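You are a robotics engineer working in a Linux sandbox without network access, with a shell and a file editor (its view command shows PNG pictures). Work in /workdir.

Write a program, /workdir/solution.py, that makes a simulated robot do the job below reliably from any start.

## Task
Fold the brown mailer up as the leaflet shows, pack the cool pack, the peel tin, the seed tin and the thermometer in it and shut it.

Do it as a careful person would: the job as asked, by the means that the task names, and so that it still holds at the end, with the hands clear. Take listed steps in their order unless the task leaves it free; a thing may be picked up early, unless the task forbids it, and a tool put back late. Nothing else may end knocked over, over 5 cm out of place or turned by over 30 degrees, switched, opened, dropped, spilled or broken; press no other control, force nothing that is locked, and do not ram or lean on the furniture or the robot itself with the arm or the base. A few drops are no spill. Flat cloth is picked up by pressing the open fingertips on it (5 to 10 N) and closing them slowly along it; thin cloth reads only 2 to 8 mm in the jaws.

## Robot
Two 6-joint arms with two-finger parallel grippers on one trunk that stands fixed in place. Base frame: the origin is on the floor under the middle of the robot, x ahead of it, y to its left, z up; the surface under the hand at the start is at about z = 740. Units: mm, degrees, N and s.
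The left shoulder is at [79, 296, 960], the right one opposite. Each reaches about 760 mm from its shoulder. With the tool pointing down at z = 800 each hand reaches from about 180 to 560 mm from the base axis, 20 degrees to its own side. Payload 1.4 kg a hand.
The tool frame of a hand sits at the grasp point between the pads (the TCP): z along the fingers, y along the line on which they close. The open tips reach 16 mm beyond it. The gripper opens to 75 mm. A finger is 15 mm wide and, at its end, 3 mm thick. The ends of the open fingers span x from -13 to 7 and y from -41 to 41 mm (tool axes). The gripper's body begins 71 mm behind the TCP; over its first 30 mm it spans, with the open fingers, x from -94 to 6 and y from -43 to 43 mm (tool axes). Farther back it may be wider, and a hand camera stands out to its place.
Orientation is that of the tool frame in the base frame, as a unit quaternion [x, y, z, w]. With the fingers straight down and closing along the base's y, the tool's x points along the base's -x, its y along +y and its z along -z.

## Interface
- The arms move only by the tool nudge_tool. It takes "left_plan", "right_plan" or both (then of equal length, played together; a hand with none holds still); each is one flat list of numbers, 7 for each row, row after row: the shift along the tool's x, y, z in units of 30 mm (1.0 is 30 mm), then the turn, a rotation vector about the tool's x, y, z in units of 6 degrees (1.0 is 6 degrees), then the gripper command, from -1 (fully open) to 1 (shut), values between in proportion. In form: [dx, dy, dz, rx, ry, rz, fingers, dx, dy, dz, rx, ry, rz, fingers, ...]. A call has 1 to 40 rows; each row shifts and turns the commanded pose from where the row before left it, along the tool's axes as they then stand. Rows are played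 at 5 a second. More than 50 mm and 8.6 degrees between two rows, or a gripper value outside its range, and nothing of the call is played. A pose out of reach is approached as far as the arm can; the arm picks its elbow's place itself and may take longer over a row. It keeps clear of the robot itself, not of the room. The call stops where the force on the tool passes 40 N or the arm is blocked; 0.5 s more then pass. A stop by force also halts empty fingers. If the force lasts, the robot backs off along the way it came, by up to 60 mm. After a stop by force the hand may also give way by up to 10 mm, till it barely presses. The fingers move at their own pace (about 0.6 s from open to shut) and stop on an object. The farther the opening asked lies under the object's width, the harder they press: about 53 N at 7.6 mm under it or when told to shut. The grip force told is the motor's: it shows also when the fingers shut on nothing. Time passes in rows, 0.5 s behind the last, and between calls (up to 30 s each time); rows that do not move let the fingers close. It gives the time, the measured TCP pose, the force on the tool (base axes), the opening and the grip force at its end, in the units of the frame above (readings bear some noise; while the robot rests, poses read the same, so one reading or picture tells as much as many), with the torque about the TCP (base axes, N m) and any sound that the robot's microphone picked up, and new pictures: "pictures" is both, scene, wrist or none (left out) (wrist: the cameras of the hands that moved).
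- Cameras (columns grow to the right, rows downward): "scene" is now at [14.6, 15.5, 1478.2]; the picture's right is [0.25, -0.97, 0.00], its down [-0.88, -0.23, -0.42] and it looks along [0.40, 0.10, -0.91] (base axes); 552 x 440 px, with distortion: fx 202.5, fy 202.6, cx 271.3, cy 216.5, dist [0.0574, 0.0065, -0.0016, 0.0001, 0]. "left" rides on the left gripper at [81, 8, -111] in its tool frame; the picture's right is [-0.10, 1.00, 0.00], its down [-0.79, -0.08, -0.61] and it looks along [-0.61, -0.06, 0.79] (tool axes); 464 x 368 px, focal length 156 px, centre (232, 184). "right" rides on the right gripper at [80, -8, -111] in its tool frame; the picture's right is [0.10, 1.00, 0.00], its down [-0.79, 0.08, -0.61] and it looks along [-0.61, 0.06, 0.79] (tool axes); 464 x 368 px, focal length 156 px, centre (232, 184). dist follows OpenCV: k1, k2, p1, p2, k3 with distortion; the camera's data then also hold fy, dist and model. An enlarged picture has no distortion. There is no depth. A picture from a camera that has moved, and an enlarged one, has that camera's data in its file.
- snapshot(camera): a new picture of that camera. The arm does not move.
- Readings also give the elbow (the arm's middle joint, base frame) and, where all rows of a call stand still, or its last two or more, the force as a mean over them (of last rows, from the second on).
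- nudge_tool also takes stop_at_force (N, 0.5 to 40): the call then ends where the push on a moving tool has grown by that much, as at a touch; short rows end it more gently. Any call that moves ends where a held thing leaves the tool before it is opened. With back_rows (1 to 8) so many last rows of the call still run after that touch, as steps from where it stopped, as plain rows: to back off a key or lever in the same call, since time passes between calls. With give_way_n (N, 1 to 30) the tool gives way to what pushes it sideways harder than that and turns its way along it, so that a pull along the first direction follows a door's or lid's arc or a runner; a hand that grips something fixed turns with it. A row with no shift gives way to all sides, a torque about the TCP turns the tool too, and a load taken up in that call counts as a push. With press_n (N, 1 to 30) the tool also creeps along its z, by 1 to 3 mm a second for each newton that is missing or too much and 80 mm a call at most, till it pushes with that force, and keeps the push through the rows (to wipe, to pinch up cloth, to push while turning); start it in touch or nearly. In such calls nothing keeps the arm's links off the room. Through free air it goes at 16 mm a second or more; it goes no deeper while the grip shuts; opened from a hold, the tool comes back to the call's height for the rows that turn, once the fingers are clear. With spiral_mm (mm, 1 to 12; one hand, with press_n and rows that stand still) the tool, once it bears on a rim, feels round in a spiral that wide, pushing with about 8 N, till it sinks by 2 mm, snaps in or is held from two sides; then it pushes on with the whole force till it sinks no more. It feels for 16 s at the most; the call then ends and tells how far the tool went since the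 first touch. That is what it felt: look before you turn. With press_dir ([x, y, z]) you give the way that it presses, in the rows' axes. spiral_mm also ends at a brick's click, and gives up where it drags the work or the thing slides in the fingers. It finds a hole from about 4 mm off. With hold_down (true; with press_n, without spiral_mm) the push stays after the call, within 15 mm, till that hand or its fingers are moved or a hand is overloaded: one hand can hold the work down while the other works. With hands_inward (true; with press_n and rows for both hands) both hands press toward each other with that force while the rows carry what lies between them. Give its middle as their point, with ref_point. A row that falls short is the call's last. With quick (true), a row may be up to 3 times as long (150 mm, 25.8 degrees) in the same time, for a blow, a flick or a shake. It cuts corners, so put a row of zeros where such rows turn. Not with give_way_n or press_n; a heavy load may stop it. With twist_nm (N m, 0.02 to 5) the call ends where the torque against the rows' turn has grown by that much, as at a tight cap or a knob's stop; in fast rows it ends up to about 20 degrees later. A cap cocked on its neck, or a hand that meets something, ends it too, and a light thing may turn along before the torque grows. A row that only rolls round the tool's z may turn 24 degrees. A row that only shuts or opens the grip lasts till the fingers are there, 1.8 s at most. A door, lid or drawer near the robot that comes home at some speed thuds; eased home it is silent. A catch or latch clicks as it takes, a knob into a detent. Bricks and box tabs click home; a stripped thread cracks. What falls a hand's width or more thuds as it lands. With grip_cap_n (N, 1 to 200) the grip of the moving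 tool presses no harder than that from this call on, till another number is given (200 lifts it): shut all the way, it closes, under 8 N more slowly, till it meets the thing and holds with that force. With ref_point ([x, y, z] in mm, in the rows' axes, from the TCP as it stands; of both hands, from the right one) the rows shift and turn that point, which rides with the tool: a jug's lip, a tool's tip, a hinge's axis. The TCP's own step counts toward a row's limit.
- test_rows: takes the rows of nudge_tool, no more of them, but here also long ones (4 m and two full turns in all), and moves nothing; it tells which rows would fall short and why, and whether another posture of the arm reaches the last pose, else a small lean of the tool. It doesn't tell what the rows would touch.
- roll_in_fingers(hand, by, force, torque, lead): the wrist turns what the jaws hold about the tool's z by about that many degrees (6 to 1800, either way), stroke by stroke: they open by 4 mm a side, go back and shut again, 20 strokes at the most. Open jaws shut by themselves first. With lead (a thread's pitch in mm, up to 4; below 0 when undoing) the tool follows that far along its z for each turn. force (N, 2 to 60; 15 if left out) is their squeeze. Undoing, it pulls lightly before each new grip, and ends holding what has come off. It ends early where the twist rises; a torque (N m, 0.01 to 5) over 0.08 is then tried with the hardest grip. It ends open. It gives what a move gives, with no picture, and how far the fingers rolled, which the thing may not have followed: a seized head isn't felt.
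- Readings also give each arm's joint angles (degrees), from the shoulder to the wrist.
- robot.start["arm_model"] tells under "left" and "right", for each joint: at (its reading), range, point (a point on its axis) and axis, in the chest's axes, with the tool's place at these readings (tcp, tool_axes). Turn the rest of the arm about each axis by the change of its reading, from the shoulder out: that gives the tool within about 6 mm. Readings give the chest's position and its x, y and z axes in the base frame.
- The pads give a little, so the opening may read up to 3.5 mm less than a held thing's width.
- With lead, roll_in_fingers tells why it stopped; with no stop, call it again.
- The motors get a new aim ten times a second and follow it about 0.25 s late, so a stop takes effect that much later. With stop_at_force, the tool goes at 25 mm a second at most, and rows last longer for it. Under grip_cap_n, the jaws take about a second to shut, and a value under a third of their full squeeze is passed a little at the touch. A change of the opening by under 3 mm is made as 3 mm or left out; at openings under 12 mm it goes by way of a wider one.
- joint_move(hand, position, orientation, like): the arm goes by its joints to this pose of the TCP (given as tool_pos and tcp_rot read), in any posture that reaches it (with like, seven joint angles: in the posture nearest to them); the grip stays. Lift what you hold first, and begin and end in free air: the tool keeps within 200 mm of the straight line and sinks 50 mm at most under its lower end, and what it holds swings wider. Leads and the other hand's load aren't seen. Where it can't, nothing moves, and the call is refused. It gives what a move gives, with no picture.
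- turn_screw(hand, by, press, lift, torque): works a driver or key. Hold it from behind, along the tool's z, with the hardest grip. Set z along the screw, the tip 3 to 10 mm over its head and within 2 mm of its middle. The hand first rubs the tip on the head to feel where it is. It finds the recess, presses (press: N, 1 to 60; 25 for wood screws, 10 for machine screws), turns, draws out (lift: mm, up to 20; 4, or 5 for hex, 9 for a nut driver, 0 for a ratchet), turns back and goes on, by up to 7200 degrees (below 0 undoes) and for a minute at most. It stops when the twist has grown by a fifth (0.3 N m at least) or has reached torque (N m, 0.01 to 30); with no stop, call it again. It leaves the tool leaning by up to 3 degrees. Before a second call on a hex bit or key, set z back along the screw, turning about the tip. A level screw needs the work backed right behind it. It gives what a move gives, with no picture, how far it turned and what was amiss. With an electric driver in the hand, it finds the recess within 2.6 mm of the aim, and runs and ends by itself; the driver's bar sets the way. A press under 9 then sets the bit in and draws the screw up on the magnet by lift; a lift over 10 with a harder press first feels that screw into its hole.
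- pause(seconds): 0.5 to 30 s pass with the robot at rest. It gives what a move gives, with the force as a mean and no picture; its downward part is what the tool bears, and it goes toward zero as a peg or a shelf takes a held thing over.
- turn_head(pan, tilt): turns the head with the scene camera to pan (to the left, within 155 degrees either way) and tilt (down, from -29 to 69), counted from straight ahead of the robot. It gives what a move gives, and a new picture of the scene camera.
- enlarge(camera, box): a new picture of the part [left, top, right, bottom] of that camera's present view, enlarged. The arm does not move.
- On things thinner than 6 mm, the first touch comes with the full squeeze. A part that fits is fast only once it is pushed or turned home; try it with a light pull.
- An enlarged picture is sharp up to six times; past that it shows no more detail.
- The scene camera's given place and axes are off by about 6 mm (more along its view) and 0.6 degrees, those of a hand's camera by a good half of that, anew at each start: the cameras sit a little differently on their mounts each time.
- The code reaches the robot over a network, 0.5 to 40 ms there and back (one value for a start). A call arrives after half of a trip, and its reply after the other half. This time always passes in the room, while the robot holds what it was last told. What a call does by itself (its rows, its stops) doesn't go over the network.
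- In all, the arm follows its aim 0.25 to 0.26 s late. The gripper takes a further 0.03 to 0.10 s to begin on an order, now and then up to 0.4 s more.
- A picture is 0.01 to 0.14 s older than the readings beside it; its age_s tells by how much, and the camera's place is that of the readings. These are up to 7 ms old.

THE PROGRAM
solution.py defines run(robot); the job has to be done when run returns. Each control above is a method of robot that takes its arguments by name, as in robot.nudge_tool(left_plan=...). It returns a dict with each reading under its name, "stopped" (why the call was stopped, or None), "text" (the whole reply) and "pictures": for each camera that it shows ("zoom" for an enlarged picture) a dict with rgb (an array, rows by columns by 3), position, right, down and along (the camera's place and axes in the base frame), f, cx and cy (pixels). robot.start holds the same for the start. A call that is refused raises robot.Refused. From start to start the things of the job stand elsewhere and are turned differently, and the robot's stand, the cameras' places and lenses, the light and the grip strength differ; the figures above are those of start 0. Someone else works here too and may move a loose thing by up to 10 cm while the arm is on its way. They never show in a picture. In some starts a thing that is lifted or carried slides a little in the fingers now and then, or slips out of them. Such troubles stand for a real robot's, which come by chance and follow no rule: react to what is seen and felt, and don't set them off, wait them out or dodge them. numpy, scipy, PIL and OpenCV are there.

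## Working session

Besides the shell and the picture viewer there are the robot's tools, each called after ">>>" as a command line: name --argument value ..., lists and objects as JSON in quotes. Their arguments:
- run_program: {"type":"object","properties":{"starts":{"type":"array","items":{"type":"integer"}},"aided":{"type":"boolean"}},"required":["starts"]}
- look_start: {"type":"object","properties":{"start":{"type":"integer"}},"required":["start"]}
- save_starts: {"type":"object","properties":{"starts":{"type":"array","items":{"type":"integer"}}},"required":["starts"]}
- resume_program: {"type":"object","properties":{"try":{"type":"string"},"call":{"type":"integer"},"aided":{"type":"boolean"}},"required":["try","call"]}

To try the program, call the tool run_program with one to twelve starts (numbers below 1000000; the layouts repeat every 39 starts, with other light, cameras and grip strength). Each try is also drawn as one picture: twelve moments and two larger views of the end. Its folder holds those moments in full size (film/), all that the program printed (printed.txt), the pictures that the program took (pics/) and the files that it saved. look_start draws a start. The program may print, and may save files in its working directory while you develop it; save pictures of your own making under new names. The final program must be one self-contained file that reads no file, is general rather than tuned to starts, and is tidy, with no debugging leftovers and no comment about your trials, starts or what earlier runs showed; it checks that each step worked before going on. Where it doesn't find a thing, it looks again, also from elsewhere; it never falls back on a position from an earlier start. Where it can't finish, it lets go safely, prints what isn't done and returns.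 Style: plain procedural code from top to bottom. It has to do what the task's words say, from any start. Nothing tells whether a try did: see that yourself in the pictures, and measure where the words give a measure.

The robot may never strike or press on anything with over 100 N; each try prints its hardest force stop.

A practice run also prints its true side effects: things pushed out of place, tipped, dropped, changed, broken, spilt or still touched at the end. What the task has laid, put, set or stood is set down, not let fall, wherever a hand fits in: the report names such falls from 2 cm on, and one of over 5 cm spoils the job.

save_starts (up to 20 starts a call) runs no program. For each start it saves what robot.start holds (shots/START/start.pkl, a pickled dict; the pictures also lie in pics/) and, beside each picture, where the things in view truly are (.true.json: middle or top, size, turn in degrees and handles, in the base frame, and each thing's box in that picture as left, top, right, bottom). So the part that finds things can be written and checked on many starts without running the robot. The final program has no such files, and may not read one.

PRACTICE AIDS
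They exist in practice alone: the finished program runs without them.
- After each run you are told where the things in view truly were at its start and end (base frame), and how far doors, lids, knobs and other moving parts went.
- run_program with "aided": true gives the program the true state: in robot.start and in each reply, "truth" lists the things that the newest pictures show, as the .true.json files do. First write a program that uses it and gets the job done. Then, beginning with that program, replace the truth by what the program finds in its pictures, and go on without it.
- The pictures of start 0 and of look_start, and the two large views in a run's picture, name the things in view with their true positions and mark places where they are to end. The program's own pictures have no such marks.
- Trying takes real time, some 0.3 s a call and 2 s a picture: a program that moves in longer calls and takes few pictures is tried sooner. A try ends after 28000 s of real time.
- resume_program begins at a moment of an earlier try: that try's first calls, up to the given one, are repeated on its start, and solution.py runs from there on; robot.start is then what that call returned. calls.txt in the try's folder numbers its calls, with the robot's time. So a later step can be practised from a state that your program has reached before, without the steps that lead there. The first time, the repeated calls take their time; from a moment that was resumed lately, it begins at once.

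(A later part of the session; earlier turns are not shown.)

```bash
cd /workdir; cat job.py
```

```text
MIDDLE = np.array([0, 60, THICK])
def pose2(B): return np.array([B[0, 3], B[1, 3], np.degrees(np.arctan2(B[1, 0], B[0, 0]))])
def placed(A, B, t): return between(A @ shift(MIDDLE), B @ shift(MIDDLE), t) @ shift(-MIDDLE)
def upright(hand, p, lean=0, roll=0): return aim(lean, np.degrees(np.arctan2(p[1] - 300 * SIDE[hand], p[0] - 60)), roll)
def slide(B, spots, press=7):
    A = G['B']; dz = {h: 0 for h in spots}
    def g(h, t, z=0, f=0, pull=0):
        p = xf(placed(A, B, t), [*spots[h], THICK]); d = xf(placed(A, B, t + .01), [*spots[h], THICK]) - p
        return world(upright(h, p), p + UP * (z + dz[h]), TIP, f * (pull * d / norm(d) - UP))
    travel(**{h: g(h, 0, 35) for h in spots})
    drive(**{h: [g(h, 0, 7), g(h, 0), g(h, 0, 0, press)] for h in spots}, mm=10)
    for h in spots: dz[h] += bear(h, press + 3)
    drive(**{h: [g(h, t, 0, press, 1.0) for t in np.linspace(0, 1, 6)] for h in spots}, mm=20)
    drive(**{h: [g(h, 1, 3), g(h, 1, 35)] for h in spots}, mm=15)
    G['B'] = B

def flap_axes(out, a):
    d = np.array([*out, 0.0])
    return cs(a) * d + sn(a) * UP, cs(a) * UP - sn(a) * d
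def toward_robot(): return G['B'][:3, :3].T @ [-1, 0, 0]
def pinch_up(hand, crease, out, length, tilt=40, dip=-3.7, cap=13, lean=0):
    """One fingertip in the crease, the other on the flap's edge; the hand tilts and takes the flap up."""
    c, d = np.array([*crease, THICK]), np.array([*out, 0.0]); wide = length + 13
    def way(t, f=0, z=0, w=0, share=0):
        e, n = flap_axes(out, t); R = axes(-n, x=toward_robot()) @ rot([0, -1, 0], lean)
        return goal(R, c + share * length * e + UP * z, (min(lean, 6), np.sign(R[:, 1] @ e) * (share - .5) * length, 16), -f * UP, w)
    level = lambda f, z, w=wide: way(dip, f, z - 1.4 - length / 2 * sn(dip), w, .5)
    travel(**{hand: level(0, 40)})
    drive(**{hand: [level(0, 8), level(0, 0), level(14, 0)]}, mm=8)
    dz = bear(hand, 21)
    drive(**{hand: level(14, dz, 0)}, settle=5, grip_cap_n=cap); print('   shut', width(hand), force(hand)[2])
    for t in ([7, 13] if tilt < 15 else [7, tilt * .6, tilt]):
        ok = drive(**{hand: way(t, 16, dz)}, deg=6, grip_cap_n=cap if t < 8 else 22) and width(hand) > length - 14; print('   tilt', t, width(hand), force(hand)[2])
        if not ok: break
        if t < tilt: dz += bear(hand, 21)
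    if ok: call('pause', seconds=3)
    peek('pinched')
    drive(**{hand: [way(t / 2, 10, dz), way(t / 2, 0, 5)]}, deg=6)
    drive(**{hand: way(t / 2, 0, 8, wide)}, settle=1, grip_cap_n=200)
    drive(**{hand: way(t / 2, 0, 50, wide)})
    return ok

def above(hand, g, height):
    """The goal lifted to that height over the table, leant forward as far as the arm needs."""
    p = xf(g['T'], TIP); p[2] = TABLE + height
    side = np.cross(p - [60, 300 * SIDE[hand], 0], UP) * [1, 1, 0]
    return max((world(rot(side, a) @ g['T'][:3, :3], p, w=g['w']) for a in range(0, 41, 5)), key=lambda o: min(room(hand, o['T']), 8))
def hop(hand, g, height=250):
    travel(**{hand: [above(hand, stay(hand), height), above(hand, g, height)]})
    drive(**{hand: g}, mm=35)
def hold(hand, R, spot, press=22, height=0):
    g = lambda z, f: goal(R, [*spot, THICK + z], lowest(R), -f * UP)
    if height: hop(hand, g(40, 0), height)
    else: travel(**{hand: back_off(g(40, 0), 60)})
    drive(**{hand: g(10, 0)}, mm=20)
    drive(**{hand: [g(0, 0), g(0, press - 6)]}, mm=5); bear(hand, press); sh('hold', hand)
def let_go(hand, mm=60, up=40):
    g = stay(hand)
    drive(**{hand: [back_off(g, 0, 4), back_off(g, mm, up)]}, mm=25)
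def poke(crease, out, r, z, lean, F=(0, 0), w=0):
    """Fingers that point in over a crease; the upper one's tip is r outside the crease and z above the table."""
    d = np.array([*out, 0.0]); R = axes(-sn(lean) * d - cs(lean) * UP, x=toward_robot())
    return goal(R, [*crease, 0] + r * d + z * UP, (0, -(w / 2 + 3) * np.sign(R[:, 1] @ d), 16), F[0] * d + F[1] * UP, w)
def on_flap(crease, out, a, r, lean, f=0):
    return poke(crease, out, r * cs(a) + 1.4 * sn(a), 1.4 + r * sn(a) - 1.4 * cs(a), lean, (-f * sn(a), f * cs(a)))
def overfold(hand, crease, out, angles, leans, holder=None):
    """Pushes a long wall over past upright, holds it there till the crease has set, and lets it come back."""
    way = lambda a, f, r=0: on_flap(crease, out, a, r or 50 - a / 25, np.interp(a, angles, leans), f)
    drive(**{hand: [way(a, 1 + a / 25) for a in np.linspace(angles[0], 136, 9)] + [way(146, 26 if holder else 20)]}, mm=10); sh('peak', hand)
    if holder:
        let_go(holder, 70, 20)
        drive(**{hand: way(150, 30)})
    call('pause', seconds=8); peek('peak')
    drive(**{hand: [way(a, f, r) for a, f, r in ((135, 5, 43), (120, 3, 41), (100, 1, 39), (80, 0, 38), (70, 0, 38))]}, mm=15)
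    drive(**{hand: back_off(stay(hand), 40, 20)})
def fold_back(holder, hand):
    c, out = (-22 * toward_robot()[0].round(), 56.5), (0, 1)
    hold(holder, axes([0, sn(20), -cs(20)], x=toward_robot()), (45 * toward_robot()[0].round() * -1, -15))
    travel(**{hand: poke(c, out, 250, 50, 57)})
    drive(**{hand: [poke(c, out, 234, 10, 57), poke(c, out, 202, 10, 57), poke(c, out, 198, 25, 68)]}, mm=10)
    drive(**{hand: [on_flap(c, out, a, r, 80) for a, r in ((16, 198), (33, 198), (52, 198), (35, 195), (33, 150), (32, 110))]}, mm=20)
    drive(**{hand: [on_flap(c, out, a, 105 + a / 6, 80, 2) for a in (45, 60, 70, 80)]}, mm=20); peek('up')
    drive(**{hand: [on_flap(c, out, a, 112, 80) for a in (60, 40)] + [poke(c, out, 90, 24, 68)]}, mm=25)
    drive(**{hand: [poke(c, out, 43, 22, 68)]}, mm=12)
    overfold(hand, c, out, [35, 50, 80, 146], [68, 76, 76, 45], holder); G['ang'].update(back=84, lid=-25)
def fold_front(holder, hand):
    c, out = (0, -56.5), (0, -1)
    travel(**{hand: poke(c, out, 85, 50, 50)})
    hold(holder, axes([0, sn(7), -cs(7)], x=toward_robot()) @ rot([0, -1, 0], 12), (0, 12), height=260)
    drive(**{hand: [poke(c, out, 70, 10, 50), poke(c, out, 46, 10, 50)]}, mm=10); sh('under', hand); peek('under')
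    overfold(hand, c, out, [20, 50, 140], [50, 60, 60]); G['ang']['front'] = 85
    let_go(holder, 0, 85)
def carry_box(hand, B):
    """Takes the front wall between the fingers and draws the mailer over the table."""
    A = G['B']; R = axes(-UP, x=toward_robot() * [1, 0, 0]) @ rot([0, -1, 0], 18)
    g = lambda t, z, w: moved(world(R, [0, -57, z], w=w), placed(A, B, t))
    drive(**{hand: g(0, 85, 45)})
    drive(**{hand: g(0, 25, 45)}, mm=20)
    drive(**{hand: g(0, 25, 0)}, settle=3); print('   grip', width(hand))
    drive(**{hand: [g(t, 27, 0) for t in np.linspace(0, 1, 8)]}, mm=20, deg=5, settle=1)
    drive(**{hand: [g(1, 25, 0), g(1, 25, 45)]}, settle=2)
    drive(**{hand: g(1, 100, 45)}); G['B'] = B
def side_hand(s): return 'right' if s > 0 else 'left'
def hold_base(s):
    """The other hand holds the floor of the mailer down for work on side s."""
    R = rot([0, 1, 0], -10 * s) @ axes([0, sn(22), -cs(22)], x=[0, -1, 0])
    g = lambda z, f: goal(R, [-30 * s, -12, THICK + z], lowest(R), -f * UP); hand = side_hand(-s)
    travel(**{hand: g(110, 0)})
    drive(**{hand: g(10, 0)}, mm=20)
    drive(**{hand: [g(0, 0), g(0, 14)]}, mm=5); bear(hand, 20); sh('hold', hand)
def fold_ear(s, e):
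    hand = side_hand(s); wall = 'back' if e > 0 else 'front'; W = frames({wall: G['ang'][wall]})[wall]
    clear = 8 if e > 0 else 18
    def way(a, r=28, f=0, z=20, off=0):
        d, n = np.array([s * cs(a), 0, sn(a)]), np.array([s * sn(a), 0, -cs(a)])
        yaw = np.interp(a, [30, 145], [8, 40] if e > 0 else [0, 10])
        R = axes([-s * sn(57) * cs(yaw), sn(57) * sn(yaw), -cs(57)], x=[0, -1, 0])
        p = xf(W, [90 * s, (56.5 + z) * e, 1.4] + r * d + (7 + off) * n); p[2] = z
        return goal(R, p, TIP, [-f * s * sn(min(a, 90)), -f * e * cs(min(a, 90)), 0])
    a0 = -20 if e > 0 else -14
    travel(**{hand: way(a0, 80, 0, 45, clear)})
    drive(**{hand: [way(a0, 60, 0, 20, clear), way(a0, 40, 0, 20, clear)] + [way(a, 38 - a / 9, .5 + a / 70) for a in range(0, 101, 20)]}, mm=12); peek('100')
    drive(**{hand: [way(a, r, f) for a, r, f in ((120, 30, 2.5), (135, 36, 3.5), (146, 42, 4.5))]}, mm=12); sh('ear', hand)
    call('pause', seconds=6); peek('peak')
    drive(**{hand: [way(125, 32), way(95), way(75, off=25, z=25), way(75, off=60, z=55)]}, mm=20)
    G['ang'][wall[0] + 'ear' + 'RL'[s < 0]] = 88; look('rel')
def leave_base(s):
    hand = side_hand(-s); g = stay(hand)
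    drive(**{hand: [back_off(g, 0, 4), back_off(g, 0, 110)]}, mm=25); go_home(hand)
def fold_side(s):
    hand = side_hand(s); c, out = (93.2 * s, -14), (s, 0)
    def way(a, b, lean, f=0, w=0, d=44):
        r = 58.1 * cs(a) + 6.8 * cs(a + b / 2) + (d - 6.8) * cs(a + b) + 1.4 * sn(a + b)
        z = 1.4 + 58.1 * sn(a) + 6.8 * sn(a + b / 2) + (d - 6.8) * sn(a + b) - 1.4 * cs(a + b)
        return tip(r, z, lean, (-f * sn(a + b), f * cs(a + b)), w, np.interp(a + b, [120, 200], [3, 0]))
    def tip(r, z, lean, F=(0, 0), w=0, side=3):
        R = rot([0, s, 0], lean) @ axes([0, sn(20), -cs(20)], x=[0, -1, 0])
        return goal(R, [c[0] + s * r, c[1], z], (0, -(w / 2 + side) * s * np.sign(R[0, 1]), 16), [s * F[0], 0, F[1]], w)
    travel(**{hand: tip(150, 50, 55)})
    drive(**{hand: [tip(132, 11, 55), tip(104, 11, 55)]}, mm=10); sh('under', hand); peek('under')
    drive(**{hand: [way(a, 20 + .3 * a, np.interp(a, [10, 40, 86], [58, 62, 32]), 1 + a / 50, 0, 44 + a / 15) for a in (10, 25, 40, 55, 70, 80, 86)]}, mm=12); sh('up', hand); peek('up')
    def roll(b, d, lean, f, off=0):
        r, z = d * cs(b), 61.5 + d * sn(b)
        return tip(r, z, lean, (0, -f), (off + 1 - r) / cs(lean), 0)
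    drive(**{hand: roll(132, 51, 32, 2, 22)}, mm=6, settle=1); sh('open', hand); peek()
    drive(**{hand: [roll(*a) for a in ((135, 50, 55, 3), (153, 43, 44, 4), (170, 37, 32, 5))]}, mm=6, deg=4); sh('170', hand); peek()
    drive(**{hand: [roll(*a) for a in ((195, 41, 18, 4), (222, 45, 4, 3))]}, mm=6, deg=4); sh('222', hand); peek()
    drive(**{hand: [roll(*a) for a in ((229, 33, 0, 0), (240, 25, 0, 0))]}, mm=5, deg=4); sh('240', hand); peek()
    drive(**{hand: tip(-8, 42, 0, w=9.5, side=0)}, settle=2); sh('shut', hand); peek(); print(G['r'][hand + '_finger_force'])
    drive(**{hand: tip(-8, 24, 0, (0, -14), 9.5, 0)}, mm=3, settle=1); sh('seat', hand); peek('seat'); print(G['r'][hand + '_finger_force'])
    drive(**{hand: dict(back_off(stay(hand), 0, 3), w=30)}, settle=2, grip_cap_n=200)
    drive(**{hand: back_off(stay(hand), 0, 80)}); look('end')
def straighten(s, e):
    """Pushes a long wall upright again by its end."""
    hand = side_hand(s); yaw = -8 if e > 0 else 20
    R = axes([-s * sn(60) * cs(yaw), sn(60) * sn(yaw), -cs(60)], x=[0, -1, 0])
    g = lambda u, off, z=34, f=0: goal(R, [u * s, (56.5 + 8 + off) * e, z], TIP, [0, -f * e, 0])
    travel(**{hand: g(150, 20, 55)})
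    drive(**{hand: [g(120, 20), g(83, 20), g(83, -3, f=2)]}, mm=12, settle=1); sh('push', hand); peek('push')
    drive(**{hand: [g(83, 12), g(150, 12, 55)]}, mm=20); look('straight')

def jaws(xy, toward, lean, w, z=0, tilt=0):
    R = rot([cs(toward), sn(toward), 0], tilt) @ aim(lean, toward)
    return world(R, [*xy, 11 + z], (-2, 0, 9), w=w)
def pick(hand, xy, toward, lean, size):
    g = lambda z, w: moved(jaws(xy, toward, lean, w, z), shift(TABLE * UP))
    travel(**{hand: g(90, 75)})
    drive(**{hand: [g(25, 75), g(0, 75)]}, mm=15)
    drive(**{hand: g(0, 0)}, settle=5, grip_cap_n=25); print('   holds', width(hand), size)
    drive(**{hand: g(100, 0)})
def pack(hand, spot, toward, lean, size, tilt):
    g = lambda z, w: moved(jaws(spot, toward, lean, w, THICK + z + size / 2 * abs(sn(tilt)), tilt), G['B'])
    travel(**{hand: [home(hand, 0), g(100, 0)]})
    drive(**{hand: [g(25, 0), g(0, 0)]}, mm=12, settle=1); sh('down', hand)
    drive(**{hand: g(0, size + 7)}, settle=2, grip_cap_n=200); sh('open', hand)
    drive(**{hand: [back_off(stay(hand), 30), g(100, size + 7)]}, mm=20)
def on_lid(s, lid, a, w, r=40, off=0):
    """The side's hand at the lid, its front fingertip on the wing when that is folded by a."""
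    R = axes([-s * sn(62) * cs(5), -cs(62), -sn(62) * sn(5)], x=[0, -1, 0]); o = 3.5 + off
    p = [s * (82.2 + r * cs(a) + o * sn(a)), 178, 1.4 + r * sn(a) - o * cs(a)]
    return moved(world(R, p, (0, (w / 2 + 1.5) * np.sign(R[2, 1]), 16), w=w), G['B'] @ frames(dict(back=89, lid=lid))['lid'])
def on_top(s, lid, tuck, w, off=0, f=0):
    """The side's hand astride the tuck flap, pushing down along the lid with f."""
    lean = 58 if s < 0 else 38
    R = axes([-s * sn(lean), -cs(lean), 0], x=[0, -1, 0]); F = frames(dict(back=89, lid=lid, tuck=tuck))
    g = moved(back_off(world(R, [18 * s, 240, 1.4], w=w), off), G['B'] @ F['tuck'])
    return dict(g, F=-f * (G['B'] @ F['lid'])[:3, 1])
def fold_wing(s):
    hand, holder = side_hand(s), side_hand(-s); lid, tuck = G['ang']['lid'], G['ang']['tuck']; work = 13
    front = lambda z, w: goal(aim(42, 90 + 90 * s), [58 * s, -57, z], w=w)
    travel(**{holder: [above(holder, stay(holder, w=70), 260), on_top(-s, lid, tuck, 70, 85)], hand: front(95, 40)})
    drive(**{holder: on_top(-s, lid, tuck, 70), hand: front(42, 40)}, mm=20)
    drive(**{holder: on_top(-s, lid, tuck, 0), hand: front(42, 0)}, settle=3); sh('top', holder); peek('top')
    drive(**{holder: [on_top(-s, a, tuck, 0, f=f) for a, f in zip(np.linspace(lid, work, 4), (0, 4, 10, 18))]}, mm=15); sh('work', holder); peek('work')
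    drive(**{hand: front(42, 40)}, settle=1)
    drive(**{hand: back_off(front(42, 40), 80, 10)}); look('free')
    work = G['ang']['lid']
    travel(**{hand: [moved(on_lid(s, work, 0, 50, 130, -60), shift(20 * UP)), on_lid(s, work, 0, 50, 85, 14)]})
    drive(**{hand: [on_lid(s, work, 0, 50, 40, 12)] + [on_lid(s, work, a, 50 + a / 7) for a in (0, 20, 40, 60, 80, 100, 115)]}, mm=12); sh('100', hand); peek('100')
    drive(**{hand: [on_lid(s, work, a, 40 * sn(a) + 3.5) for a in (120, 135, 150, 160)]}, mm=8, settle=2); sh('160', hand); peek('160')
    call('pause', seconds=7); peek('held')
    drive(**{hand: [on_lid(s, work, a, 40 * sn(a) + 8) for a in (140, 120, 100)] + [on_lid(s, work, 80, 55), on_lid(s, work, 80, 55, off=50)]}, mm=15)
    if s < 0:
        travel(**{hand: [on_lid(s, work, 0, 50, 110, -40), front(95, 40)]}); look('pin')
        drive(**{hand: front(42, 40)}, mm=20)
        drive(**{hand: front(42, 0)}, settle=3)
        drive(**{holder: [on_top(-s, a, t, 0) for a, t in ((8, 40), (0, 62), (-10, 83), (-20, 100))]}, mm=12, deg=5, settle=2); sh('tuck', holder); peek('tuck')
        drive(**{holder: [on_top(-s, a, t, 0) for a, t in ((-10, 80), (5, 60), (22, 50))]}, mm=12, deg=5); peek('back'); tuck = 50
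    drive(**{holder: on_top(-s, 5, tuck, 0)}, mm=15)
    drive(**{holder: on_top(-s, 5, tuck, 70), hand: stay(hand, w=40)}, settle=2)
    drive(**{holder: on_top(-s, 5, tuck, 70, 70), hand: back_off(stay(hand), 70, 10)}); go_home(); look('wing')
def on_tuck(lid, tuck, f=0, off=0, slack=0):
    """The right hand astride the lid's front crease: the near fingertip on the tuck flap, the far one on the lid."""
    F = frames(dict(back=90, lid=lid, tuck=tuck)); I = xf(F['tuck'], [0, 224 + np.interp(tuck, [50, 85], [44, 35]), -off])
    R = astride(lid - 27 + max(116 - tuck, 0) / 3); side = np.sign(R[1, 1])
    w = xf(inv(F['lid']), I)[2] / -(side * R[:, 1] @ F['lid'][:3, 2]); w = min(w + slack, 66)
    return goal(R, I, (6, -side * w / 2, 16), -f * F['lid'][:3, 1], w)
def astride(lean, side=38): return axes([0, sn(lean), -cs(lean)], x=[1, 0, 0]) @ rot([0, -1, 0], side)
def on_cover(lid, lean, w, f=0, off=0):
    """The far fingertip on the lid."""
    F = frames(dict(back=90, lid=lid))['lid']; R = astride(lean)
    return goal(R, xf(F, [0, 186, -off]), (6, np.sign(R[1, 1]) * w / 2, 16), f * F[:3, 2], w)
def shut(hand='right'):
    lid, tuck = G['ang']['lid'], G['ang']['tuck']; start = lambda off: on_tuck(lid, tuck, off=off, slack=35)
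    travel(**{hand: [above(hand, stay(hand), 260), back_off(start(12), 50)]})
    drive(**{hand: [start(12), start(0)]}, mm=15); peek('on')
    for way in (((lid + 5, 70, 2, 0, 25), (12, 90, 4, 0, 14)), ((13, 105, 6, 0, 8), (14, 118, 7, 0, 6)), ((16, 122, 5, 0, -1),), ((30, 122, 2, 0, -1), (50, 122, 1, 0, -1)), ((60, 122, 1, 0, -1), (69, 122, 1, 0, -1))):
        drive(**{hand: [on_tuck(*a) for a in way]}, mm=8, deg=4); sh(str(way[-1]), hand); peek(str(G['r'][hand + '_finger_force']))
    drive(**{hand: [on_cover(70, 25, 48, 2), on_cover(72, 8, 66, 2)]}, mm=6, deg=4); sh('let', hand); peek()
    drive(**{hand: [on_cover(a, 5, 66, f) for a, f in ((80, 4), (90, 6), (90, 14))]}, mm=6); sh('down', hand); peek()
    call('pause', seconds=6)
    drive(**{hand: [on_cover(90, 5, 66, 0, z) for z in (5, 70)]}, mm=15); look('shut')
```

```bash
cd /workdir; cat trk.py vis0.py cal0.py dev0.py dry.py mk.sh; sed -n '/def calibrate/,/^def [a-z_]*(.*$/p' old/dev1.py
```

```text
def project(p, X):
    """Pixels of base-frame points in a picture."""
    d = xf(inv(p['pose']), X)
    return d[..., :2] / np.maximum(d[..., 2:], 1) * p['f'] + [p['cx'] - .5, p['cy'] - .5]
def on_table(p, z=0):
    """The point at that height over the table that each pixel shows."""
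    rows, cols = np.indices(p['rgb'].shape[:2]) + .5
    d = np.dstack([(cols - p['cx']) / p['f'], (rows - p['cy']) / p['f'], cols * 0 + 1]) @ p['pose'][:3, :3].T
    return p['pose'][:3, 3] + d * (TABLE + z - p['pose'][2, 3]) / np.minimum(d[..., 2:], -.01)
def blur(image, px): return cv2.GaussianBlur(np.float32(image), (0, 0), px)
def sample(image, q): return map_coordinates(image, [q[..., 1], q[..., 0]], order=1)
def tints(p, px=.7):
    """Brightness, red against blue and green against both, as logarithms."""
    r, g, b = np.log(blur(p['rgb'], px) + 4).transpose(2, 0, 1)
    return np.dstack([(r + g + b) / 3, r - b, g - (r + b) / 2])
def robot_mask(p):
    mask = np.zeros(p['rgb'].shape[:2], np.uint8)
    for hand in SIDE:
        T, P, _ = fk(hand, ik(hand, read(hand))[0], True)
        links = [(P[2], P[3], 55), (P[3], P[4], 60), (P[5], xf(T, [-44, 0, -70]), 64), (xf(T, [0, -25, -10]), xf(T, [0, 25, -10]), 30), (xf(T, [0, 0, -118]), xf(T, [85, 0, -114]), 22)]
        for a, b, r in links:
            for c in np.linspace(a, b, 8):
                cv2.circle(mask, project(p, c).astype(int), int(r * p['f'] / max(xf(inv(p['pose']), c)[2], 60)), 1, -1)
    return mask > 0
def evidence(p):
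    """What speaks for card at each pixel, and the strength of edges there."""
    t = tints(p); arms = robot_mask(p); X = on_table(p); top = X[..., 0] > G['edge'] + 6
    bare = top & ~arms & (abs(t[..., 1] - G['grey'][1]) < .15) & (abs(t[..., 0] - G['grey'][0]) < .7)
    t -= np.median(t[bare], 0) if bare.sum() > 500 else G['grey']
    brown = np.clip((t[..., 1] - .22) / .1, -1, 1)
    other = cv2.morphologyEx(np.uint8((brown < -.3) & arms), cv2.MORPH_OPEN, np.ones((5, 5)))
    known = 1 - blur(cv2.dilate(other, np.ones((7, 7))), 1)
    gx, gy = (cv2.Sobel(t[..., :2], -1, *d, scale=1 / 8) for d in ((1, 0), (0, 1)))
    J = [blur((a * b).sum(2), 1.2) for a, b in ((gx, gx), (gx, gy), (gy, gy))]
    return brown * known * np.where(top, 1, brown < 0), J, known
LOOPS = [np.array([(u, v, CARD / 2) for u, v in P[3]]) for P in PANELS.values()]
EDGE3 = np.c_[EDGE, np.full(len(EDGE), CARD / 2), np.ones(len(EDGE))]
ALONG = np.c_[-EDGE_OUT[:, 1], EDGE_OUT[:, 0], np.zeros((len(EDGE), 2))]
def agreement(p, seen, B, folds):
    brown, J, known = seen
    F = B @ np.array(list(frames(folds).values())); Fi = inv(F)
    mask = np.zeros(brown.shape, np.uint8)
    for T, loop in zip(F, LOOPS): cv2.fillPoly(mask, [np.int32(project(p, xf(T, loop)) * 16)], 1, shift=4)
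    X, D = (np.einsum('nij,nj->ni', F[EDGE_PANEL], A) for A in (EDGE3, ALONG))
    c, S = (Fi @ p['pose'][:, 3])[:, None, :3], X @ Fi[:, :3].transpose(0, 2, 1)
    t = (CARD / 2 - c[..., 2]) / (S[..., 2] - c[..., 2])
    hidden = ((panel_at(c[..., :2] + t[..., None] * (S - c)[..., :2]) == np.arange(1, len(F) + 1)[:, None]) & (t < .995)).any(0)
    q = project(p, X[:, :3]); d = project(p, (X + D)[:, :3]) - q; L = norm(d, axis=1) + 1e-6
    xx, xy, yy = (sample(j, q) for j in J); tx, ty = (d / L[:, None]).T
    across = np.sqrt(np.maximum(xx * ty * ty - 2 * xy * tx * ty + yy * tx * tx - KA * (xx * tx * tx + 2 * xy * tx * ty + yy * ty * ty), 0))
    weight = ~hidden * sample(known, q) * np.where(EDGE_GAP > 1, 1, KC) * L * 4
    return (weight * (np.tanh(across / E0) - KB)).sum() + KS * cv2.mean(brown, mask)[0] * cv2.countNonZero(mask)
KA, KB, KC, KS, E0 = .3, .4, .3, .15, .09
CHILD = {'back': 'lid', 'lid': 'tuck', 'outer right': 'top right', 'top right': 'inner right', 'outer left': 'top left', 'top left': 'inner left'}
def fit_mailer(p, B, folds, free):
    """free: crease -> the lowest and highest angle to consider."""
    seen = evidence(p); names = list(free); n = len(names) + 3
    x = np.r_[place_of(B), [folds.get(k, 0) for k in names]]
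    lo, hi = np.array([(-1e4, 1e4)] * 3 + [free[k] for k in names]).T
    x0 = x.copy()
    state = lambda x: (flat(*x[:3]), {**folds, **dict(zip(names, x[3:]))})
    score = lambda x: agreement(p, seen, *state(x)) - 3 * np.log(1 + ((x - x0)[3:] / 10) ** 2).sum()
    ways = list(np.diag([1, 1, .5] + [1.] * len(names)))
    ways += [ways[3 + names.index(a)] - ways[3 + names.index(b)] for a, b in CHILD.items() if a in free and b in free]
    def scan(x, way, steps):
        return max(np.unique(np.clip(x + np.outer(steps, way), lo, hi), axis=0), key=score)
    for step, wide in ((4, False), (2, True), (1.5, True), (.7, False), (.3, False)):
        for _ in range(12):
            before = x
            for way in ways[:3]: x = scan(x, way, step * np.arange(-2, 3))
            if (x == before).all(): break
        for way in ways[3:] if step < 4 else []:
            x = scan(x, way, np.arange(-99, 100, 3) if wide else step * np.arange(-4, 5))
    return state(x)
import cv2
from scipy.ndimage import map_coordinates, gaussian_filter
THICK = 2.8
HALF = [(0, -104), (5.2, -105.4), (9.1, -109.2), (10.5, -114.5), (90, -114.5), (90, -112.3), (117, -110.5), (141.7, -96.3), (141.7, -63.3), (138, -60), (92, -60), (92, -57.7),
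        (151.3, -57.7), (151.3, -54.5), (213.5, -51), (213.5, 51), (151.3, 54.5), (151.3, 57.7), (92, 57.7), (92, 60), (138, 60), (141.7, 63.3), (141.7, 96.3), (117, 110.5), (90, 112.3), (90, 114.4),
        (82.2, 114.4), (82.2, 117.5), (93, 120), (104, 126.5), (117, 141), (131, 163.5), (131, 200.5), (82.2, 217.5), (82.2, 224), (77.2, 224), (77.2, 254.5), (75.5, 263), (70.8, 270), (63.6, 274.8), (55.2, 276.5), (0, 276.5)]
OUTLINE = np.array(HALF + [(-u, v) for u, v in HALF[-2:0:-1]], float)
def samples(poly, step=4.0, least=7):
    P = []; N = []
    for a, b in zip(poly, np.roll(poly, -1, 0)):
        L = np.linalg.norm(b - a)
        if L < least or (abs(a[1] - b[1]) < .1 and 57 < abs(a[1]) < 61): continue
        n = max(1, int(L / step)); t = (b - a) / L
        for i in range(n):
            P.append(a + (b - a) * (i + .5) / n); N.append([t[1], -t[0]])
    return np.array(P), np.array(N)
EP, EN = samples(OUTLINE)
def cam_pose(p):
    R = np.array([p['right'], p['down'], p['along']], float).T
    return pose(Rot.from_matrix(R).as_matrix(), p['position'])
def project(p, C, X):
    d = (X - C[:3, 3]) @ C[:3, :3]
    z = np.maximum(d[..., 2:], 1.0)
    return d[..., :2] / z * p['f'] + [p['cx'] - .5, p['cy'] - .5], d[..., 2]
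def twist(x):
    return pose(Rot.from_rotvec(x[3:6]).as_matrix(), x[:3])
def fit_flat(p, C, k=None, ranges=(24, 16, 10, 6, 4, 3, 3)):
    """C: camera pose in the blank's frame (z=0 table)."""
    im = p['rgb'].astype(float)
    s = im.sum(2) + 1
    ratio = (im[..., 0] - im[..., 2]) / s
    if k is None: k = 1.22
    ch = gaussian_filter(im[..., 0] - k * im[..., 2], .6)
    X = np.c_[EP, np.full(len(EP), THICK)]; Xn = X + np.c_[EN, np.zeros(len(EP))] * .5
    for rg in ranges:
        q, z = project(p, C, X); q2, _ = project(p, C, Xn + 0)
        Xt = X + np.c_[-EN[:, 1], EN[:, 0], np.zeros(len(EP))] * .5
        t = project(p, C, Xt)[0] - q; n = np.c_[t[:, 1], -t[:, 0]]; n /= np.linalg.norm(n, axis=1)[:, None] + 1e-9
        n *= np.sign(((q2 - q) * n).sum(1))[:, None]
        ok = (z > 20) & (q[:, 0] > 3) & (q[:, 1] > 3) & (q[:, 0] < im.shape[1] - 4) & (q[:, 1] < im.shape[0] - 4)
        d = np.arange(-rg - 3, rg + 3.01, .5)
        Q = q[:, None] + n[:, None] * d[None, :, None]
        c = map_coordinates(ch, [Q[..., 1], Q[..., 0]], order=1, mode='nearest')
        lum = map_coordinates(s, [Q[..., 1], Q[..., 0]], order=1, mode='nearest')
        g = c[:, 4:-8] - c[:, 8:-4]
        g = g * (lum[:, 12:] > .45 * lum[:, :-12])
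        j = g[:, 1:-1].argmax(1) + 1; i = np.arange(len(j))
        a, b, e = g[i, j - 1], g[i, j], g[i, j + 1]
        off = d[6:-6][j] + .5 * np.clip(.5 * (a - e) / np.minimum(a - 2 * b + e, -1e-6), -1, 1)
        ok &= b > 14
        J = np.stack([((project(p, C @ twist(np.eye(6)[m] * h), X)[0] - q) * n).sum(1) / h for m, h in enumerate([.1] * 3 + [1e-3] * 3)], 1)
        x = np.zeros(6)
        for it in range(8):
            r = off - J @ x; sc = max(.35, rg / 3 / (1 + it))
            w = ok / (1 + (r / sc) ** 2) ** 2
            H = J.T @ (J * w[:, None]) + np.diag([1e-2] * 3 + [200] * 3) * rg / 10
            x = np.linalg.solve(H, J.T @ (w * off))
        C = C @ twist(x)
    r = off - J @ x; good = ok & (abs(r) < 1)
    return C, good, r, np.linalg.inv(H)
from scipy.optimize import least_squares
TABLE = 740.0
MOUNT = {'left': pose(Rot.from_rotvec([-.496, -.5476, 1.6018]).as_matrix(), [80.45, 7.72, -111.41]),
         'right': pose(Rot.from_rotvec([-.5337, -.4833, 1.4155]).as_matrix(), [80.48, -7.76, -110.64])}
TIPS = np.array([[6, -39, 15.5], [6, 39, 15.5]])
SAG = np.array([0, .02, .13, .55, .7, 1.0])
SPREAD = np.array([1, 1, 1, 2, 2, 2, 3, 3, 3, .35, .35, .35, 1e-3, .04, .1, .3, .4, .5])
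ERR = {h: np.zeros(18) for h in SIDE}

def weight_torques(hand, q):
    T, P, A = fk(hand, q, True)
    C = np.array([P[0], (P[1] + P[2]) / 2, (P[2] + P[3]) / 2, P[4], P[5], T[:3, 3] - 100 * T[:3, 2] - 35 * T[:3, 0]])
    m = np.array([0, 1.4, 1.0, .45, .4, .7]) * 9.8e-3
    return np.array([np.cross(m[j:] @ (C[j:] - P[j]), [0, 0, -1]) @ A[j] for j in range(6)])

def joint_error(hand, q, e=None, tau=None):
    e = ERR[hand] if e is None else e
    return e[:6] + (SAG + e[12:18]) * (weight_torques(hand, q) if tau is None else tau)

def mount(hand, e=None):
    e = ERR[hand] if e is None else e
    return MOUNT[hand] @ twist(np.r_[e[6:9], np.radians(e[9:12])])

def to_true(hand, T):
    q = ik(hand, T)[0]
    return fk(hand, q + joint_error(hand, q))

def to_read(hand, T):
    q = ik(hand, T)[0]
    return fk(hand, q - joint_error(hand, q)) @ np.linalg.inv(fk(hand, q)) @ T

def flat(x, y, yaw):
    return pose(rot([0, 0, 1], yaw), [x, y, TABLE])

def find_tip(p, guess):
    im = cv2.GaussianBlur(p['rgb'].astype(np.float32).mean(2), (0, 0), .8)
    mag = p['f'] / 156.5; w = int(11 * mag)
    x0, y0 = np.round(guess).astype(int); xa, ya = max(x0 - w, 0), max(y0 - w, 0)
    sub = im[ya:y0 + w + 1, xa:x0 + w + 1]
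    lo, hi = np.percentile(sub, 4), np.median(sub[:w // 2])
    if hi < lo + 25: return None
    lab = cv2.connectedComponents((sub < (lo + hi) / 2).astype('u1'))[1]
    ids = [i for i in np.unique(lab[-1]) if i]
    if not ids: return None
    ys, xs = np.nonzero(lab == max(ids, key=lambda i: (lab == i).sum()))
    if ys.min() == 0: return None
    return np.array([xa + xs[ys < ys.min() + 2 * mag].mean(), ya + ys.min() - .5])

def solve_cal(views, tips, blank):
    """views: (hand, q, C, info); tips: (hand, p, px)."""
    taus = [weight_torques(v[0], v[1]) for v in views]
    def res(x):
        e = {'left': x[3:21] * SPREAD, 'right': x[21:39] * SPREAD}; B = flat(*(blank + x[:3] * [12, 12, 2])); out = [x]
        for (h, q, C, W), tau in zip(views, taus):
            E = np.linalg.inv(B @ C) @ fk(h, q + joint_error(h, q, e[h], tau)) @ mount(h, e[h])
            out.append(W @ np.r_[E[:3, 3], Rot.from_matrix(E[:3, :3]).as_rotvec()])
        for h, p, px in tips:
            out.append((project(p, mount(h, e[h]), TIPS)[0] - px).ravel() / (p['f'] / 156.5 * .35))
        return np.concatenate(out)
    s = least_squares(res, np.zeros(39), loss='soft_l1', f_scale=2.5)
    ERR['left'][:] = s.x[3:21] * SPREAD; ERR['right'][:] = s.x[21:39] * SPREAD
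    return blank + s.x[:3] * [12, 12, 2], s

def view_weight(cov):
    return np.linalg.inv(np.linalg.cholesky(cov * .6 + np.diag([.5] * 3 + [np.radians(.08)] * 3) ** 2))
import pickle, time, cv2, glob
np.set_printoptions(precision=1, suppress=True, linewidth=160)
LOG = []
def strip(b):
    if isinstance(b, dict): return {x: strip(y) for x, y in b.items() if x != 'rgb' and not callable(y)}
    return b
def log(kind, r, **k):
    d = {a: b for a, b in r.items() if a not in ('pictures', 'arm_model')}
    d['pics'] = strip(r.get('pictures', {})); d['kind'] = kind; d.update(k); d['n'] = len(LOG)
    d['G'] = strip({a: b for a, b in G.items() if a not in ('robot', 'r')}); d['ERR'] = ERR
    for c, p in r.get('pictures', {}).items(): cv2.imwrite(f'L{len(LOG):03d}_{c}.png', p['rgb'][..., ::-1])
    if r.get('stopped'): print('STOPPED', len(LOG), r['stopped'][:90])
    if kind == 'nudge_tool':
        for l in r['text'].split('\n'):
            if not l.startswith(('time', 'left_', 'right_', 'chest', 'head', 'left joints', 'right joints', 'stops so far', 'stopped in')): print('   NOTE', len(LOG), l[:200])
    LOG.append(0); pickle.dump(d, open('log.pkl', 'ab'))
def entries(name):
    f = open(glob.glob(f'/workdir/runs/{name}*/log.pkl')[0], 'rb'); out = []
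    while True:
        try: e = pickle.load(f)
        except EOFError: return out
        out += e if isinstance(e, list) else [e]
def resume(robot, name, n):
    L = [e for e in entries(name) if e['n'] == n][-1]
    G.update(L['G']); G['robot'] = robot; G['r'] = robot.start
    if 'left' not in G:
        for h in SIDE: G[h] = dict(G['H'][h], cmd=G['cmd'][h], w=(1 - G['grip'][h]) * 37.5, adrift=True)
    for h in SIDE: ERR[h][:] = L['ERR'][h]
    LOG.extend([0] * n); log('start', robot.start)
def mark(tag):
    log('mark', G['r']); LOG.pop(); print('MARK', tag, len(LOG) - 1)
def sh(tag, hand):
    g = G[hand]; Ri = G['B'][:3, :3].T
    print(len(LOG) - 1, tag, hand[0], xf(inv(G['B']) @ where(hand), g['at']), 'miss', Ri @ miss(hand), 'ff', Ri @ g['F'], 'F', Ri @ force(hand), 'w', width(hand))
def zoom(X, w=60):
    p = G['scene']
    d = np.array(X) - p['position']; q = np.array([d @ p['right'], d @ p['down']]) / (d @ p['along']) * p['f'] + [p['cx'], p['cy']]
    return call('enlarge', camera='scene', box=[q[0] - w, q[1] - w * .797, q[0] + w, q[1] + w * .797])
def hzoom(hand, point=(0, 0, 16), w=40):
    q = project({'f': 156.5, 'cx': 232, 'cy': 184}, mount(hand), np.array(point, float))[0]
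    return call('enlarge', camera=hand, box=[q[0] - w, q[1] - w * .793, q[0] + w, q[1] + w * .793])
def truth_state(r):
    ang = {}; B = None
    for t in r.get('truth', []):
        if t['name'] == 'brown mailer': B = (*t['centre'], t['yaw'], t['tilt'])
        if 'now' in t:
            w = t['name'].split()[2:]; s = {'left': 'L', 'right': 'R'}.get(w[0], ''); w = ' '.join(w[bool(s):])
            ang[{'front wall': 'front', 'back wall': 'back', 'tuck flap': 'tuck', 'front ear': 'fear', 'back ear': 'bear', 'outer wall': 'outer', 'inner wall': 'inner', 'wall top': 'top', 'lid wing': 'wing'}.get(w, w) + s] = t['now']
    P = {t['name']: np.array(t['centre'], float) for t in r.get('truth', []) if 'centre' in t}
    if B and 'lid' not in ang and 'tuck' in ang:
        p = xf(inv(flat(B[0], B[1], B[3])), P['brown mailer tuck flap'])
        ang['lid'] = min(np.arange(-60, 100.), key=lambda l: norm(xf(frames(dict(back=ang.get('back', 90), lid=l, tuck=ang['tuck']))['tuck'], [0, 250, 1.4]) - p))
    return B, ang
def peek(tag='', w=60):
    B, ang = truth_state(zoom(xf(G['B'], [0, 20, 50]), w))
    print(len(LOG) - 1, tag, 'box', B, ' '.join(f'{n}:{a:.0f}' for n, a in sorted(ang.items()) if abs(a) > 1.5))
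    return B, ang
def look(tag='', w=70):
    B, ang = peek(tag, w)
    if B: G['B'] = flat(*(np.array([B[0], B[1], B[3]]) + G['dB']))
    G.setdefault('ang', {}).update(ang)
def look2(tag=''):
    look(tag)
    for h in SIDE:
        B, ang = truth_state(call('snapshot', camera=h)); G['ang'].update(ang); print('   ', h, ang)
import sys,os,glob,pickle,re,io,contextlib
src=open('/workdir/solution.py').read(); os.chdir('/workdir/tmp'); S={}; exec(src.replace("pickle.dump(d, open('log.pkl', 'ab'))","pass"),S)
import numpy as np
Rot=S['Rot']; G=S['G']
m=re.search(r"resume\(robot, ?'(\d+)', ?(\d+)\)",src.split('def run(')[-1])
if not m: sys.exit()
LL=[e for e in S['entries'](m[1]) if 0<=e['n']<=int(m[2])]
L=[e for e in LL if 'left_tool_pos' in e][-1]; g=LL[-1]['G']
class R:
    class Refused(Exception): pass
    def __init__(s):
        s.start=s.r={k:v for k,v in L.items() if k not in('G','ERR','cmd','pics','kind','n','args','truth')}; s.T={h:(g[h]['cmd'] if h in g else g['cmd'][h]).copy() for h in S['SIDE']}; s.n=int(m[2]); s.r['pictures']={}
    def out(s):
        s.n+=1; s.r=dict(s.r,stopped=None,text='time')
        for h,T in s.T.items():
            T=S['to_read'](h,G[h]['T']); s.r[h+'_tool_pos']=T[:3,3].tolist(); s.r[h+'_tcp_rot']=Rot.from_matrix(T[:3,:3]).as_quat().tolist(); s.r[h+'_contact_force']=-G[h]['F']*1.35
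        return s.r
    def nudge_tool(s,**k):
        s.r=dict(s.r); worst={}; n=max(len(k.get(h+'_plan',[])) for h in s.T)//7; near=(99,)
        for i in range(n):
            for h in s.T:
                if h+'_plan' not in k: continue
                r=np.array(k[h+'_plan'][7*i:7*i+7])
                if np.linalg.norm(r[:3])*30>50 or np.linalg.norm(r[3:6])*6>8.6: print('!! row too long',s.n+1,r,file=sys.stderr)
                s.T[h]=s.T[h]@S['pose'](Rot.from_rotvec(np.radians(r[3:6]*6)).as_matrix(),r[:3]*30); s.r[h+'_grip_width']=(1-r[6])*37.5 if k.get('grip_cap_n',200)>100 and not (r[6]==1 and s.r[h+'_grip_width']==55) else 55
                mg=S['room'](h,s.T[h])
                if mg<worst.get(h,(2,))[0]: worst[h]=(round(mg),S['ik'](h,s.T[h])[0].round().tolist())
            if i%3==0 or i==n-1:
                P={h:S['hand_parts'](S['to_true'](h,s.T[h]),s.r[h+'_grip_width']) for h in s.T}
                if np.linalg.norm(s.T['left'][:3,3]-s.T['right'][:3,3])<330:
                    c=S['clearance'](*[P[h]+S['arm_parts'](h,s.T[h])[1:] for h in P]); a=min(c,key=c.get); near=min(near,(round(c[a]),a,i))
                for h in P:
                    if h+'_plan' in k:
                        c=S['clearance']((P[h] if G.get('free') else P[h][8:])+S['arm_parts'](h,s.T[h])[1:],S['box_parts'](G['B'],G.get('ang',{}))); a=min(c,key=c.get)
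                        if c[a]<worst.get(h+'box',(6,))[0]: worst[h+'box']=(round(c[a]),a,i)
                    z=min((S['xf'](T,hh.V)[:,2].min()-740,nm) for nm,hh,T in P[h] if nm[:4]!='fing')
                    if z[0]<5 and h+'_plan' in k: worst[h+'low']=(round(z[0]),z[1])
        if near[0]<10: worst['hands']=near
        if worst: print('!!',s.n+1,worst,file=sys.stderr)
        return s.out()
    def __getattr__(s,a): return lambda **k: s.out()
S['DRY']=True
o=io.StringIO()
with contextlib.redirect_stdout(o if len(sys.argv)<2 else sys.stdout): r=R(); S['run'](r)
print(*[l for l in o.getvalue().split('\n') if l.startswith(('TILT','UNREA'))],'dry run ok, calls',r.n,sep='; ')
#!/bin/bash
cd /workdir; cat kin.py motion.py dev0.py vis0.py cal0.py geo.py job.py "$@" > solution.py; python3 dry.py 2>&1 | tail -${N:-14}
def calibrate(blank):
    views = []; tips = []; B = flat(*blank)
    for h in SIDE:
        s = SIDE[h]; home = G['cmd'][h].copy(); zs = []
        for i, (dx, dy, hz, yaw, lean, tw) in enumerate([(0, 90, 850, -10, 10, -40), (20, 0, 820, -70, 25, -70), (-30, 30, 820, 30, 20, -20), (0, 70, 830, -110, 25, -100), (30, -10, 850, -30, 35, -50)]):
            T = tool([blank[0] + dx, blank[1] + s * dy, hz], s * yaw, lean, s * tw)
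            r = go(**{h: T}, mm=45, deg=8, pictures='wrist', settle=1, grip=-1)
            p = r['pictures'][h]
            C, good, res, cov = fit_flat(p, np.linalg.inv(B) @ where(h) @ mount(h))
            print('view', h, good.sum(), res[good].std().round(2))
            views.append((h, ik(h, read(h))[0], C, view_weight(cov)))
            if i in (1, 2, 3):
                z = call('enlarge', camera=h, box=[168, 113, 296, 214.5])['pictures']['zoom']; zs.append(z['rgb'])
        z['rgb'] = np.max(zs, 0)
        px = [find_tip(z, g) for g in project(z, MOUNT[h], TIPS)[0]]
        print(px); tips.append((h, z, np.array(px)))
        move(**{h: home}, mm=45, deg=8)
    b, s = solve_cal(views, tips, blank)
    pickle.dump((views, tips, blank), open('cal.pkl', 'wb'))
    print('blank', b, 'cost', s.cost); print(repr(ERR['left'].round(3).tolist()), repr(ERR['right'].round(3).tolist()))
    return b

def axes(z, x=None, y=None):
```

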